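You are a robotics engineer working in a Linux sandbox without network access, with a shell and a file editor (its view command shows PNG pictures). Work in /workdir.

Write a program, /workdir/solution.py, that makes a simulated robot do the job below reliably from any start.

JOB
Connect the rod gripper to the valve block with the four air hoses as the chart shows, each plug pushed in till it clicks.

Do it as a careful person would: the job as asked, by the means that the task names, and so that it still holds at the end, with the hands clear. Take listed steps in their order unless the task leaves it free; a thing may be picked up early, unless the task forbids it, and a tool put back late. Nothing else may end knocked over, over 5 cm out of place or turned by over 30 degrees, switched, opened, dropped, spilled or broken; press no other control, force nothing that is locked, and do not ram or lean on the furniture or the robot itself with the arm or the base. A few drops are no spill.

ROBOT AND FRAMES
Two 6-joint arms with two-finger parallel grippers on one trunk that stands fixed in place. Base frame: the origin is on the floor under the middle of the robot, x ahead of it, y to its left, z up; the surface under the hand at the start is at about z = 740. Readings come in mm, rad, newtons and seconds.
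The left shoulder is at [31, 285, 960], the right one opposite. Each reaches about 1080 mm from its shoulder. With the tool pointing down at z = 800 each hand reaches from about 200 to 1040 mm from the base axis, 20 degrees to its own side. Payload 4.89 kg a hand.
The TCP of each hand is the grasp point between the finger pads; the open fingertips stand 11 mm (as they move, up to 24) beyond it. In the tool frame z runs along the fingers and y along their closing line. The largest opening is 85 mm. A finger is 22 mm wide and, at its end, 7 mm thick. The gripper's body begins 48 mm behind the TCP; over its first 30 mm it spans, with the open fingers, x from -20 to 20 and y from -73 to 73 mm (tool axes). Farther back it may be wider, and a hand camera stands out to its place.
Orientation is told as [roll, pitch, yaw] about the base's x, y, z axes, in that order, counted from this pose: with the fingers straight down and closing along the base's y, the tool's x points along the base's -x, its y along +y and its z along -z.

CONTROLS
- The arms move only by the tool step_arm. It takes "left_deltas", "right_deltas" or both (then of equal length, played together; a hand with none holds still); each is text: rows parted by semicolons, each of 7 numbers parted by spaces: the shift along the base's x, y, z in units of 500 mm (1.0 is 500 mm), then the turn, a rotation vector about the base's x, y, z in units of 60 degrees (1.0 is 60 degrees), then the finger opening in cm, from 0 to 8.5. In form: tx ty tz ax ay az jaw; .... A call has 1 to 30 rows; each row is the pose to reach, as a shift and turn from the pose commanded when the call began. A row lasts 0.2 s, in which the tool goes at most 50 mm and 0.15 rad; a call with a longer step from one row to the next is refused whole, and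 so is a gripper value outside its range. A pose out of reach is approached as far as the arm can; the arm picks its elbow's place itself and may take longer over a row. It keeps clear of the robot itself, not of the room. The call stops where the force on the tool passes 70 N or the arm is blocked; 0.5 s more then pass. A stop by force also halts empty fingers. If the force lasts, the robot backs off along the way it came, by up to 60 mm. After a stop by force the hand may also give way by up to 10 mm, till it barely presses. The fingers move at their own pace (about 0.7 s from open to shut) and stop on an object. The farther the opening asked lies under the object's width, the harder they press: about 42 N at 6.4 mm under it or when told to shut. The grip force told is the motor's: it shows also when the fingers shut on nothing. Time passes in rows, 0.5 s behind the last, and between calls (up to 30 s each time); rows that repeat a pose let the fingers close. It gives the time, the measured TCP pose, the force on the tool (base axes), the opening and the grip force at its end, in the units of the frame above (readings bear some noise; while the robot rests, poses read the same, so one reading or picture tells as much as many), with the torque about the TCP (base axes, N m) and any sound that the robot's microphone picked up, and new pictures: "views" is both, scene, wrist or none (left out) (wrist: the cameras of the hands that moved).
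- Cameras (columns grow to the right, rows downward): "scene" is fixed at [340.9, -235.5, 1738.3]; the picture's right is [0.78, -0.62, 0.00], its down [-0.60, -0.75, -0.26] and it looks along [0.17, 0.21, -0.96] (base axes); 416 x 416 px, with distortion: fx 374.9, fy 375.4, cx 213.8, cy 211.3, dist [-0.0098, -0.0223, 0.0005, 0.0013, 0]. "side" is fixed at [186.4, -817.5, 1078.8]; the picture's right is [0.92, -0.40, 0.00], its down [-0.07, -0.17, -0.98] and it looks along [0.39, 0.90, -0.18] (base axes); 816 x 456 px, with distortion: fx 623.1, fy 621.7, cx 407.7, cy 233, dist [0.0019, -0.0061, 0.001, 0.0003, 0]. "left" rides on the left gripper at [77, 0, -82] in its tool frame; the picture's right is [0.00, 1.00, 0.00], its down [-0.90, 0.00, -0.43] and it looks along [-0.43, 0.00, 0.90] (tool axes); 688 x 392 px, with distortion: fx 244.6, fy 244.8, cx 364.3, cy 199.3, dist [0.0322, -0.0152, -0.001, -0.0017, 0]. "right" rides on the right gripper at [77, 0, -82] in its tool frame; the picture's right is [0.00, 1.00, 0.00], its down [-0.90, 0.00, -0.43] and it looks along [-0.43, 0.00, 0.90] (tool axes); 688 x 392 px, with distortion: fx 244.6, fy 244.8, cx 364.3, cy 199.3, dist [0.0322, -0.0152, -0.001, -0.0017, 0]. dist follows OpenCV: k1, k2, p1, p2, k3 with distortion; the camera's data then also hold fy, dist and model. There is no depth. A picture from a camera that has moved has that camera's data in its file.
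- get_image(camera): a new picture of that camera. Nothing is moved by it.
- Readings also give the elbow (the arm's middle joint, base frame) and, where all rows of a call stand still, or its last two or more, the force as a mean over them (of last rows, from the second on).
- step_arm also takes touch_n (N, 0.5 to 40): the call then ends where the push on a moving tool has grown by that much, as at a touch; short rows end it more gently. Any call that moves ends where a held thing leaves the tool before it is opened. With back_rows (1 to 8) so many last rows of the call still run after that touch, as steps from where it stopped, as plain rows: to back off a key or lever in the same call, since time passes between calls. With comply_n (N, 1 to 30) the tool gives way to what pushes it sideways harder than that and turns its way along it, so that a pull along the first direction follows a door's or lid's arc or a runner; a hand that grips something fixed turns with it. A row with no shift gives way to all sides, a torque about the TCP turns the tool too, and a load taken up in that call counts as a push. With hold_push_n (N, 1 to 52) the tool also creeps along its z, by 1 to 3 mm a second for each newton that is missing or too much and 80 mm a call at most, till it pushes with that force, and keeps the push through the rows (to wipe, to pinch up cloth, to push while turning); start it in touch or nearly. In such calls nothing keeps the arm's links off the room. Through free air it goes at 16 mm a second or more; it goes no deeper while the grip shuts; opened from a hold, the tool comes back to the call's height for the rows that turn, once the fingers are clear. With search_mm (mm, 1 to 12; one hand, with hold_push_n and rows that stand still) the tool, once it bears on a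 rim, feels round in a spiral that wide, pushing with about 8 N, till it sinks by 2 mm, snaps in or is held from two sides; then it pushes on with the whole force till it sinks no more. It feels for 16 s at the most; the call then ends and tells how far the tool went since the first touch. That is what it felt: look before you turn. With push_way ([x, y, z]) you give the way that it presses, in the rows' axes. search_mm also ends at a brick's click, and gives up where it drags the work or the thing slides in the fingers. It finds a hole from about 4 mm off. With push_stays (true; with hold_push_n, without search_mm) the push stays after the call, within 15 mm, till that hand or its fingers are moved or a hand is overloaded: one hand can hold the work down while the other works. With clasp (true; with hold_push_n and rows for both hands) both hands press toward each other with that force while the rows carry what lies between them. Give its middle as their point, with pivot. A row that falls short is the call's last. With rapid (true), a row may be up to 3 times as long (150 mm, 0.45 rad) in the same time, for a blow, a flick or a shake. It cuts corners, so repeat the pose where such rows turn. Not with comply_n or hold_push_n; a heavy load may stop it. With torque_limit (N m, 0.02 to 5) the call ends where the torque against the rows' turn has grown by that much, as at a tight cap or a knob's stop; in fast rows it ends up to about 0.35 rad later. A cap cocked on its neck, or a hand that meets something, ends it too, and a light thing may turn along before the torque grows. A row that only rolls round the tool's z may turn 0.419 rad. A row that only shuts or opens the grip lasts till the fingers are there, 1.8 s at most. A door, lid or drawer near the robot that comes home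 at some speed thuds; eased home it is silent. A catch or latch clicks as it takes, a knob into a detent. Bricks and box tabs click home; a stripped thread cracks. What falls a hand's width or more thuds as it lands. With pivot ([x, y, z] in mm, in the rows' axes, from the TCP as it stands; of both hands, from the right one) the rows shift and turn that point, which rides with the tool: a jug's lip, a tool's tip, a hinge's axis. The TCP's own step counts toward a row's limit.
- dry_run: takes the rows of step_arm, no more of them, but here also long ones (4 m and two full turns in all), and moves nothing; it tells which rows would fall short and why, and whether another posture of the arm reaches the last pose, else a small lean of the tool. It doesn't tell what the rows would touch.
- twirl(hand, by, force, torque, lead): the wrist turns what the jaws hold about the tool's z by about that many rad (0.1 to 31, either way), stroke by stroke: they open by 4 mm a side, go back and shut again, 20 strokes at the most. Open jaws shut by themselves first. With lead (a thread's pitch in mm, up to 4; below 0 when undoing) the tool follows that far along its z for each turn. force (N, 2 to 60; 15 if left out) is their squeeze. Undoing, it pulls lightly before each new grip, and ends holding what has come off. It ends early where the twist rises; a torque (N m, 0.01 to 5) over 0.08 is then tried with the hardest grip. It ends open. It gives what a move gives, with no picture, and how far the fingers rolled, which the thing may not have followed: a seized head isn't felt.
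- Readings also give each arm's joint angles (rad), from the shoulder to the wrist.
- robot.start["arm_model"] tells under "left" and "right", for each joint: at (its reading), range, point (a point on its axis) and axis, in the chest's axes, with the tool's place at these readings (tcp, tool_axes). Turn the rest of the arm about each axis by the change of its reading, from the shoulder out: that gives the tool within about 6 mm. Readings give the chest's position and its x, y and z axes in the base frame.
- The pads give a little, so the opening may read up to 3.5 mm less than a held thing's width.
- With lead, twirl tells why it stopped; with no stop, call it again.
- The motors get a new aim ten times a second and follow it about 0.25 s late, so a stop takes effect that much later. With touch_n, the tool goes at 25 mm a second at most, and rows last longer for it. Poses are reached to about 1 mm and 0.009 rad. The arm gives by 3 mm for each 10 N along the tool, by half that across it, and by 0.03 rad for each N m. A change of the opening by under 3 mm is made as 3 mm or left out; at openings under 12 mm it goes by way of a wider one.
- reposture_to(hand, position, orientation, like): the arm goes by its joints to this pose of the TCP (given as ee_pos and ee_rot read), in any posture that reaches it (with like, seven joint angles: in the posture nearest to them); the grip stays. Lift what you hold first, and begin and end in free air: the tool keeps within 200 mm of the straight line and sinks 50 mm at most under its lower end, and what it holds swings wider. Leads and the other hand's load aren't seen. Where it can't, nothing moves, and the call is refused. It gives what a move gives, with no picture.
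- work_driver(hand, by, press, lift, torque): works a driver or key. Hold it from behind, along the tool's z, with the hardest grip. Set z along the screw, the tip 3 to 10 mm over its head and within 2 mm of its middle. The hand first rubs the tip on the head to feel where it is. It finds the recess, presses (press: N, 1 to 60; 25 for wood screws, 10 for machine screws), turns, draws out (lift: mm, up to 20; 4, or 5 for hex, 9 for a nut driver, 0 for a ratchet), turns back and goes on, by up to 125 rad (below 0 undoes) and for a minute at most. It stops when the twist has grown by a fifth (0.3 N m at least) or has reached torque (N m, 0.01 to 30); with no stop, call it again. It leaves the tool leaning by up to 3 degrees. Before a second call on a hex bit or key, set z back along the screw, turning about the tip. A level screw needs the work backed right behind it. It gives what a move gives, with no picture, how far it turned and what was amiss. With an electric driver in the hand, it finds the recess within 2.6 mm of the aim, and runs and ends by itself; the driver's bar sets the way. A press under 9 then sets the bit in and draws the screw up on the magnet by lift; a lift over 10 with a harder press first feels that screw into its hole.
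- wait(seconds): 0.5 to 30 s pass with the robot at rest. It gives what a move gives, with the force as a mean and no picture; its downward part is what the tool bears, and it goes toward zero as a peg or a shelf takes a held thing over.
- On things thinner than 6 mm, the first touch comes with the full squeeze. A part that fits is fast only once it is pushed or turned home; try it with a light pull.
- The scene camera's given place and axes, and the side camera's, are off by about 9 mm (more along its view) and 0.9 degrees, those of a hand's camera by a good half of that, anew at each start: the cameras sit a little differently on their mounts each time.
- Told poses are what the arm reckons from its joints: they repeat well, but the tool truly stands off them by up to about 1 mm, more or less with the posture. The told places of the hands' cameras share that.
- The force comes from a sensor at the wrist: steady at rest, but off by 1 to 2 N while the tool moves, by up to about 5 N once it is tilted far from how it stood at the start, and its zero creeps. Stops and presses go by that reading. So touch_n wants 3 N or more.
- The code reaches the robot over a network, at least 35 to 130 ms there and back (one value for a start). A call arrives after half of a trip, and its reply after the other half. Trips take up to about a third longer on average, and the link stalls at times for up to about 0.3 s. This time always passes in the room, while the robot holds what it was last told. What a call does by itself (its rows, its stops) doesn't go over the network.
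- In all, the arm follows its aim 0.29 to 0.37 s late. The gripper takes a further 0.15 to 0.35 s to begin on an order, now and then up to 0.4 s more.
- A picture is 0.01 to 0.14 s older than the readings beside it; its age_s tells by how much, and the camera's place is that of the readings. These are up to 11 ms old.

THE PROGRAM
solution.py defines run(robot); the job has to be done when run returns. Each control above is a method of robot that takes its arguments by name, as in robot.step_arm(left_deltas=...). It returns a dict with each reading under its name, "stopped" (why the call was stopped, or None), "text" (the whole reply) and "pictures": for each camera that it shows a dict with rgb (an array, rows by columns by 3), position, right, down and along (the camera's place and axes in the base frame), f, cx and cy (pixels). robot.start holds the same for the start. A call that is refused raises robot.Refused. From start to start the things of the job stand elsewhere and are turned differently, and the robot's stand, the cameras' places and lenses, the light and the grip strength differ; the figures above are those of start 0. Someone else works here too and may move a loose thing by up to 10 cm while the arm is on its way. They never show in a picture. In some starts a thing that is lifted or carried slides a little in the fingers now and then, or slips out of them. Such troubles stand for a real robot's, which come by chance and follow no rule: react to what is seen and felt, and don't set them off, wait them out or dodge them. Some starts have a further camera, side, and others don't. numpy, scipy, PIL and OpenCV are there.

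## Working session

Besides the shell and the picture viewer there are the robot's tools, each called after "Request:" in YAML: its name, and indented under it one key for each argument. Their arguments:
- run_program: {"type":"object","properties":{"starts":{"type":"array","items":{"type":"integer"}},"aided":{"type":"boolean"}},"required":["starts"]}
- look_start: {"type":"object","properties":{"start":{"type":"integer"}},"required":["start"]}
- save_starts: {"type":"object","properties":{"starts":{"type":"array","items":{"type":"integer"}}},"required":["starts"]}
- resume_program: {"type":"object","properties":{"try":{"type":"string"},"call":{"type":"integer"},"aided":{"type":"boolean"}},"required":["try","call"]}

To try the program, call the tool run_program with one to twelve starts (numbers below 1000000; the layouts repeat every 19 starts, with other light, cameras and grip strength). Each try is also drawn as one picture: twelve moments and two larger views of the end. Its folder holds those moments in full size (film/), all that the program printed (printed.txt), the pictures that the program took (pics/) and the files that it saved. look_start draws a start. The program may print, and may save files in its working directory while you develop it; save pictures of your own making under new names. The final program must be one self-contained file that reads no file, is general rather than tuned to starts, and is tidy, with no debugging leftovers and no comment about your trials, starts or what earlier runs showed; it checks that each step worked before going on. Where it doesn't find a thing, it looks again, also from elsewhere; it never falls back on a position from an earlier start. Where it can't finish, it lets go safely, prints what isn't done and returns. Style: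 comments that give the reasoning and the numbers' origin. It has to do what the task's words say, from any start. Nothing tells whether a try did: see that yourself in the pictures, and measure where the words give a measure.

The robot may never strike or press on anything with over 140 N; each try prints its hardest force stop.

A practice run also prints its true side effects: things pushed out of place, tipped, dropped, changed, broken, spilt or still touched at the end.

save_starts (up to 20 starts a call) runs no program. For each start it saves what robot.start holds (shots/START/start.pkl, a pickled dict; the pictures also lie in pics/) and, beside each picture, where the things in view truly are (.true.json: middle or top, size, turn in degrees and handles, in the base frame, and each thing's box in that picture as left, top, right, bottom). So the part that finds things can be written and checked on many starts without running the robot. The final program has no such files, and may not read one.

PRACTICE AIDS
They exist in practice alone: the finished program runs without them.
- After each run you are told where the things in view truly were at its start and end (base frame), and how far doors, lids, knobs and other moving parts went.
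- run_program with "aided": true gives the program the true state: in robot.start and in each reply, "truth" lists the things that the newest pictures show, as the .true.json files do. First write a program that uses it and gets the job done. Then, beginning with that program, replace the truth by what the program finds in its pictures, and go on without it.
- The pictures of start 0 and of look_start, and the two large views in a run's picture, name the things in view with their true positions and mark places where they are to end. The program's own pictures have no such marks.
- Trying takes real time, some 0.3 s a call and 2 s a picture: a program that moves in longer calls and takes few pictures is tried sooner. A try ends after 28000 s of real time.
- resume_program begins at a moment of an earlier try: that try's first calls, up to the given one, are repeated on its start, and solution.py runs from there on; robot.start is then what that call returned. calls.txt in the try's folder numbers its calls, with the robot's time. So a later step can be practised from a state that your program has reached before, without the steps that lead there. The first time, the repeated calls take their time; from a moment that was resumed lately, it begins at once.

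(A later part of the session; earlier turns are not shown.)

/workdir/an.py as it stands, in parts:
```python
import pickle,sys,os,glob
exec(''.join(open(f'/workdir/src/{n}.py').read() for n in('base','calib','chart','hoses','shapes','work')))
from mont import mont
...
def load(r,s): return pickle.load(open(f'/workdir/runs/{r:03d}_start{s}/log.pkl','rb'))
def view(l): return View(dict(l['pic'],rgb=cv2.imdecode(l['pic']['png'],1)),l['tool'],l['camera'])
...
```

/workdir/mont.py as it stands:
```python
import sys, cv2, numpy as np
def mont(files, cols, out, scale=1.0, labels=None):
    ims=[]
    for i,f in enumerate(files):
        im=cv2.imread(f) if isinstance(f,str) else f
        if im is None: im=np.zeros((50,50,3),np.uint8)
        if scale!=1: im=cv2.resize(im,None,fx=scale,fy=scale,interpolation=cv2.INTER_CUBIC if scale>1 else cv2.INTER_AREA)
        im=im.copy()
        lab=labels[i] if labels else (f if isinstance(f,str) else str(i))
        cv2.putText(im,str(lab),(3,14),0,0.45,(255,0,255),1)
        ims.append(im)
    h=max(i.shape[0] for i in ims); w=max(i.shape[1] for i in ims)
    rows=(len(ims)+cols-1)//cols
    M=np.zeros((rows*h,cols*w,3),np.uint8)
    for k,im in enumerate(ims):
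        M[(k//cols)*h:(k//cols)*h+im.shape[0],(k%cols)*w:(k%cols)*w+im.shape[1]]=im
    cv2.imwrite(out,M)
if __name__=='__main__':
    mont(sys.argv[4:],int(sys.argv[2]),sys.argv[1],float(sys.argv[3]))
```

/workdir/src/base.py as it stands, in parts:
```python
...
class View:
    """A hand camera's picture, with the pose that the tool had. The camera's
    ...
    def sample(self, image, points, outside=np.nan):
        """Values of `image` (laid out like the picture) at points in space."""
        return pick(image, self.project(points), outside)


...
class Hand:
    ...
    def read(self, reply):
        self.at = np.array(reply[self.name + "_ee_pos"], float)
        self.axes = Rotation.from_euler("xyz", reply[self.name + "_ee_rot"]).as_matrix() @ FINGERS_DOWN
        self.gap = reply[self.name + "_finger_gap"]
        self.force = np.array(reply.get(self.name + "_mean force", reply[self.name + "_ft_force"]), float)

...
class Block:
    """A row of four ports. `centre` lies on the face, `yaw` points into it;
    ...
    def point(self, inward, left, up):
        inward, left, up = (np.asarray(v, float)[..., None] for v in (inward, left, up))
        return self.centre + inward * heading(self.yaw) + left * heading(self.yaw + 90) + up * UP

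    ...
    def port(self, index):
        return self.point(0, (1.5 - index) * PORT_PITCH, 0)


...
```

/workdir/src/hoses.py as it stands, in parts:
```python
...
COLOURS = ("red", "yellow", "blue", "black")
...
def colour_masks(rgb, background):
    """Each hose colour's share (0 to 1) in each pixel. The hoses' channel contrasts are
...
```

View /workdir/v/a.png

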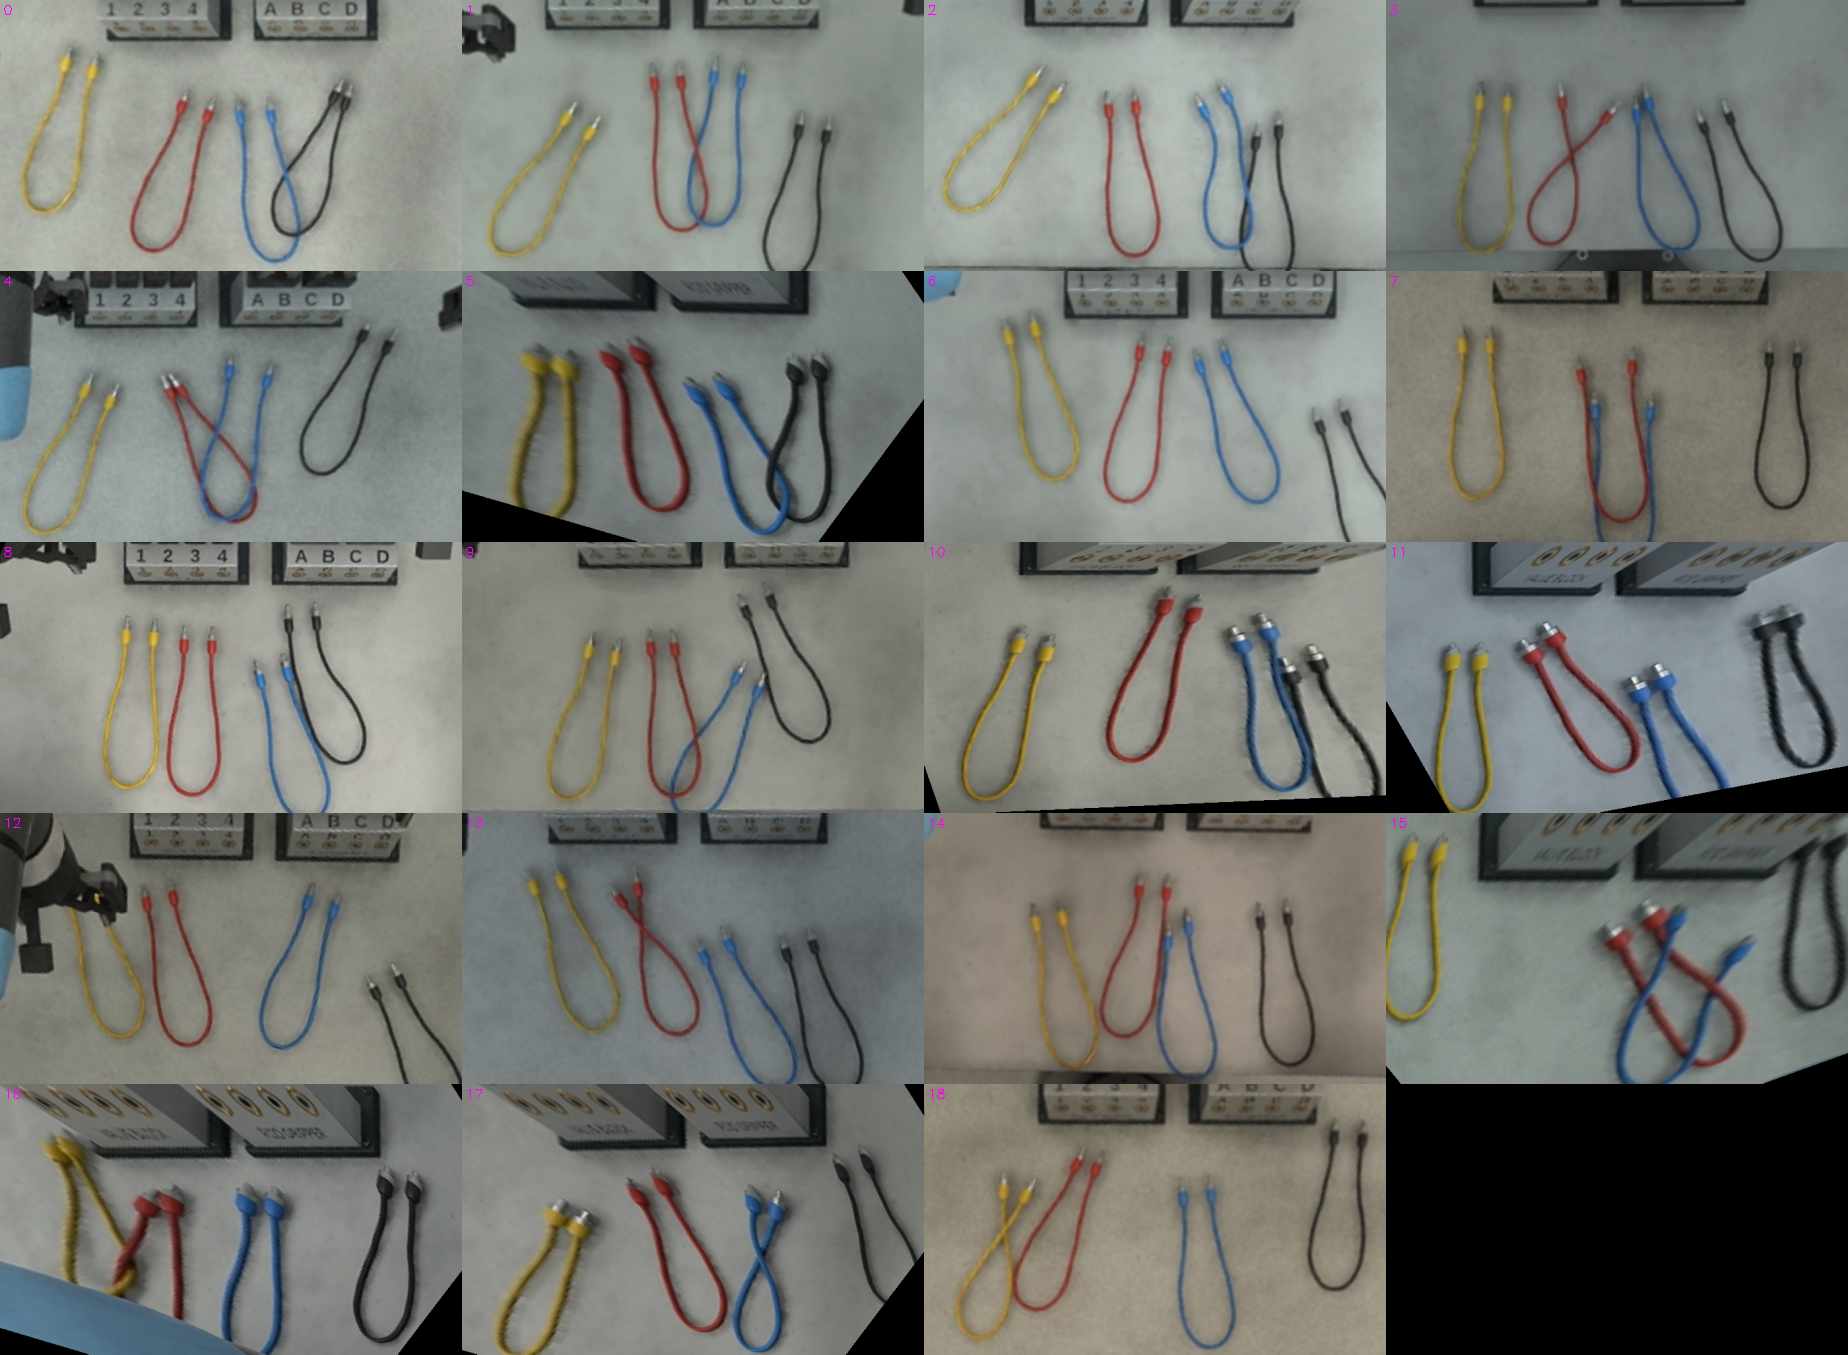

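```bash
cd /workdir && cat > q5.py <<'E'
from an import *
cal=pickle.load(open('cal.pkl','rb'))
ims=[];labs=[]
for s in (0,3,7):
    D=pickle.load(open(f'runs/006_start{s}/log.pkl','rb'))
    L=[v for v in D.values() if isinstance(v,list) and v and isinstance(v[0],dict) and 'tag' in v[0]][0]
    if s==0: print(list(D),[(l['tag'],l['cam']) for l in L], cal[0,'left'][1].__class__)
    for l in L:
        if l['tag']=='chart': ims.append(np.ascontiguousarray(l['pic']['rgb'][::-1,::-1,::-1]));labs.append(f"{s} {l['cam']} {l['at']}")
mont(ims,2,'v/a.png',1.0,labs)
E
python3 q5.py; head -8 t7.py
```

```text
['log', 'blocks'] [('survey', 'left'), ('survey', 'right'), ('block', 'left'), ('block', 'right'), ('block', 'left'), ('block', 'right'), ('block', 'left'), ('block', 'right'), ('block', 'left'), ('block', 'right'), ('top', 'left'), ('top', 'right'), ('top', 'left'), ('top', 'right'), ('chart', 'left'), ('chart', 'right')] <class 'numpy.ndarray'>
import pickle,time,sys
exec(''.join(open(f'src/{n}.py').read() for n in('base','calib','hoses','shapes')))
np.set_printoptions(precision=1,suppress=True,linewidth=200)
from mont import mont
cal=pickle.load(open('cal.pkl','rb'));ims=[];E=[];OK=[];BAD=[]
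def draw(m,plugs):
    im=np.clip(m.rgb*170,0,255); im[m.hidden>0]*=[0.6,1,0.6]; im=np.ascontiguousarray(im.astype(np.uint8)[...,::-1])
    for c,p in plugs:
```

View /workdir/v/a.png

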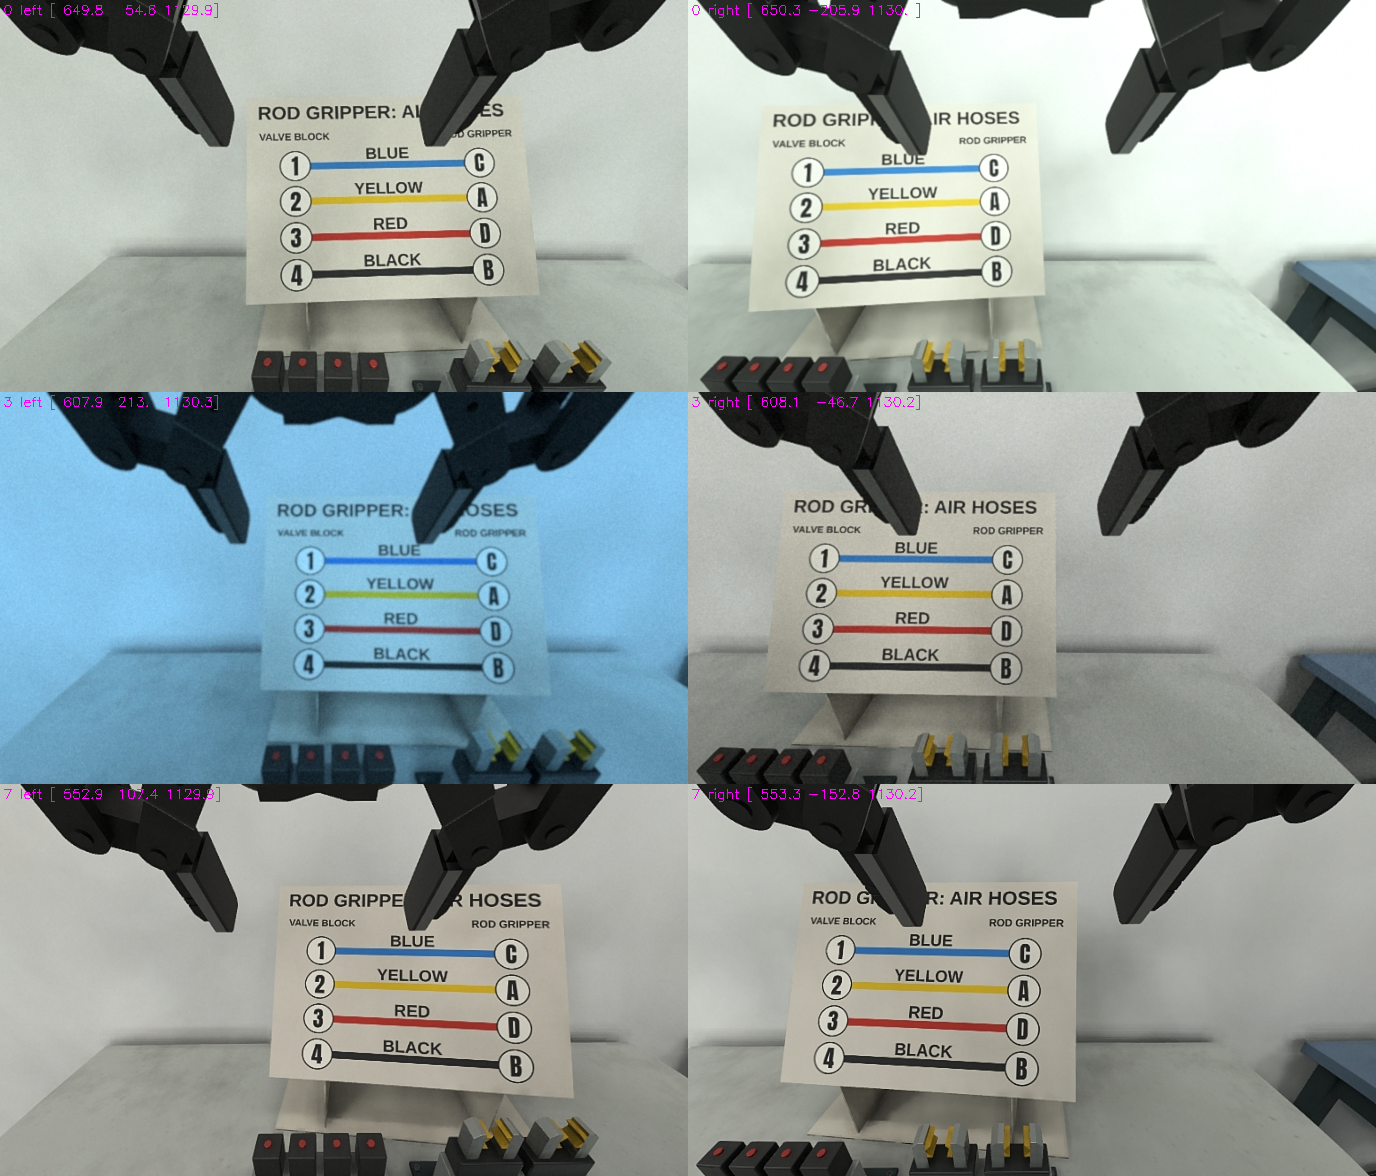

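```bash
cd /workdir && cat > src/chart.py <<'E'


# ------------------------------------------------------------------- the chart
def glyph(patch, cell):
    """The mark in the middle of a grey patch, stretched to a fixed box so that
    narrow and wide type compare alike; zero mean and unit length. None if there is none."""
    paper, ink = np.percentile(patch, 75), np.percentile(patch, 2)
    dark = (paper - patch) / max(paper - ink, 0.1)
    count, labels, stats, middles = cv2.connectedComponentsWithStats((dark > 0.5).astype(np.uint8))
    # Rings and edges around the mark run off the patch; specks are under 10 square mm.
    inside = [k for k in range(1, count) if stats[k, :2].min() > 0 and stats[k, 4] * cell ** 2 > 10
              and (stats[k, :2] + stats[k, 2:4] < patch.shape[::-1]).all()]
    if not inside:
        return None
    x, y, width, height = stats[max(inside, key=lambda k: stats[k, 4]), :4]
    mark = cv2.resize(dark[y:y + height, x:x + width].clip(0, 1), (12, 16), interpolation=cv2.INTER_AREA)
    mark = cv2.GaussianBlur(mark, (0, 0), 0.7).ravel()
    return (mark - mark.mean()) / max(np.linalg.norm(mark - mark.mean()), 1e-6)


def port_labels(views, block):
    """The marks over a block's ports (18 to 32 mm above them), averaged over the views; or None."""
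    cell = 0.25
    left, up = np.meshgrid(np.arange(13, -13, -cell), np.arange(36, 13, -cell))
    labels = []
    for index in range(4):
        patches = [view.sample(view.rgb, block.port(index) - block.centre + block.point(0, left, up)) for view in views]
        marks = [glyph(patch.mean(2), cell) for patch in patches if not np.isnan(patch).any()]
        marks = [mark for mark in marks if mark is not None]
        if not marks:
            return None
        labels.append(np.median(marks, axis=0))
    return np.array(labels)


def chart_marks(view, middle):
    """The marks at the left and right end of each colour's bar, as an array by end and colour; or None.
    The chart stands about 185 behind the ports and leans back by 30 degrees; laying the
    picture out on that plane only has to make the bars roughly level."""
    def sheet(across, down):
        return middle.point(185 - 0.5 * down, -across, 170 - 0.87 * down)
    across, down = np.meshgrid(np.arange(-350.0, 350), np.arange(-150.0, 130))
    rgb = np.nan_to_num(view.sample(view.rgb, sheet(across, down)), nan=1)
    masks = colour_masks(rgb, cv2.morphologyEx(rgb.mean(2), cv2.MORPH_CLOSE, np.ones((31, 31))))
    marks = []
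    for colour in COLOURS:
        # Bars are about 230 by 11; opening takes off the lettering and the rings.
        mask = cv2.morphologyEx((masks[colour] > 0.5).astype(np.uint8), cv2.MORPH_OPEN, np.ones((5, 15)))
        count, labels, stats, _ = cv2.connectedComponentsWithStats(mask)
        bars = [k for k in range(1, count) if 170 < stats[k, 2] < 300 and stats[k, 4] < 20 * stats[k, 2]]
        if len(bars) != 1:
            return None
        xs, ys = across[labels == bars[0]], down[labels == bars[0]]
        line = np.polyfit(xs, ys, 1)
        cell = 0.5
        u, v = np.meshgrid(*[np.arange(-21, 21, cell)] * 2)
        for x in (xs.min() - 22, xs.max() + 22):     # the rings are 44 across
            patch = view.sample(view.rgb, sheet(x + u, np.polyval(line, x + u) + v))
            marks.append(None if np.isnan(patch).any() else glyph(patch.mean(2), cell))
    if any(mark is None for mark in marks):
        return None
    return np.reshape(marks, (len(COLOURS), 2, -1)).swapaxes(0, 1)


def match_marks(marks, labels):
    """For each colour the port on the left and on the right block whose label its bar shows; None if in doubt."""
    orders = np.array(list(itertools.permutations(range(4))))
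    def fits(column, block):
        return (marks[column] @ labels[block].T)[range(4), orders].sum(1)
    sums = max(([fits(0, 0), fits(1, 1)], [fits(1, 0), fits(0, 1)]), key=lambda two: np.max(two, 1).sum())
    margins = -np.diff(np.sort(sums)[:, ::-1][:, :2])
    if DEBUG: print(np.max(sums, 1), margins.ravel())
    if margins.min() < 0.15:
        return None
    return dict(zip(COLOURS, orders[np.argmax(sums, 1)].T.tolist()))
E
cat > q6.py <<'E'
DEBUG=1
src=''.join(open(f'/workdir/src/{n}.py').read() for n in('base','calib','hoses','chart','shapes'))
exec(src)
import pickle
from mont import mont
np.set_printoptions(precision=2,suppress=True)
cal=pickle.load(open('cal.pkl','rb'))
ims=[]
for s in range(10):
    D=pickle.load(open(f'runs/006_start{s}/log.pkl','rb')); L=D['log']
    V=lambda l:View(l['pic'],(l['at'],l['axes']),cal[s,l['cam']][0])
    B={c:Block(*cal[s,c][1:]) for c in('left','right')}
    mid=Block((B['left'].centre+B['right'].centre)/2,0)
    labels=[port_labels([V(l) for l in L if l['tag']=='block' and l['cam']==c],B[c]) for c in B]
    for l in L:
        if l['tag']=='chart':
            m=chart_marks(V(l),mid)
            print(s,l['cam'],None if m is None else match_marks(m,labels))
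            if m is not None: ims.append(np.clip(np.hstack([np.pad(g.reshape(16,12),1) for g in [*np.vstack(labels),*np.vstack(m)]])*900+128,0,255).astype(np.uint8)[...,None].repeat(3,2))
mont(ims,2,'v/a.png',3,['']*len(ims))
E
python3 q6.py
```

```text
[2.76 2.96] [0.5 0.4]
0 left {'red': [2, 3], 'yellow': [1, 0], 'blue': [0, 2], 'black': [3, 1]}
[2.94 2.8 ] [0.58 0.32]
0 right {'red': [2, 3], 'yellow': [1, 0], 'blue': [0, 2], 'black': [3, 1]}
[2.85 2.61] [0.55 0.37]
1 left {'red': [2, 3], 'yellow': [1, 0], 'blue': [0, 2], 'black': [3, 1]}
[2.85 2.71] [0.57 0.36]
1 right {'red': [2, 3], 'yellow': [1, 0], 'blue': [0, 2], 'black': [3, 1]}
[2.93 2.03] [0.38 0.39]
2 left {'red': [2, 3], 'yellow': [1, 0], 'blue': [0, 2], 'black': [3, 1]}
[2.96 2.55] [0.49 0.42]
2 right {'red': [2, 3], 'yellow': [1, 0], 'blue': [0, 2], 'black': [3, 1]}
[3.11 2.75] [0.54 0.46]
3 left {'red': [2, 3], 'yellow': [1, 0], 'blue': [0, 2], 'black': [3, 1]}
[3.13 3.02] [0.65 0.37]
3 right {'red': [2, 3], 'yellow': [1, 0], 'blue': [0, 2], 'black': [3, 1]}
[3.02 2.56] [0.65 0.33]
4 left {'red': [2, 3], 'yellow': [1, 0], 'blue': [0, 2], 'black': [3, 1]}
[2.96 2.67] [0.6  0.32]
4 right {'red': [2, 3], 'yellow': [1, 0], 'blue': [0, 2], 'black': [3, 1]}
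[2.86 3.02] [0.47 0.39]
5 left {'red': [2, 3], 'yellow': [1, 0], 'blue': [0, 2], 'black': [3, 1]}
[2.98 3.08] [0.66 0.45]
5 right {'red': [2, 3], 'yellow': [1, 0], 'blue': [0, 2], 'black': [3, 1]}
[2.94 2.9 ] [0.55 0.45]
6 left {'red': [2, 3], 'yellow': [1, 0], 'blue': [0, 2], 'black': [3, 1]}
[2.83 3.  ] [0.46 0.39]
6 right {'red': [2, 3], 'yellow': [1, 0], 'blue': [0, 2], 'black': [3, 1]}
[2.88 2.46] [0.74 0.36]
7 left {'red': [2, 3], 'yellow': [1, 0], 'blue': [0, 2], 'black': [3, 1]}
[2.77 2.35] [0.57 0.32]
7 right {'red': [2, 3], 'yellow': [1, 0], 'blue': [0, 2], 'black': [3, 1]}
[2.99 2.92] [0.7  0.32]
8 left {'red': [2, 3], 'yellow': [1, 0], 'blue': [0, 2], 'black': [3, 1]}
[2.95 3.13] [0.63 0.4 ]
8 right {'red': [2, 3], 'yellow': [1, 0], 'blue': [0, 2], 'black': [3, 1]}
[2.89 2.96] [0.57 0.38]
9 left {'red': [2, 3], 'yellow': [1, 0], 'blue': [0, 2], 'black': [3, 1]}
[2.98 3.17] [0.58 0.46]
9 right {'red': [2, 3], 'yellow': [1, 0], 'blue': [0, 2], 'black': [3, 1]}
```

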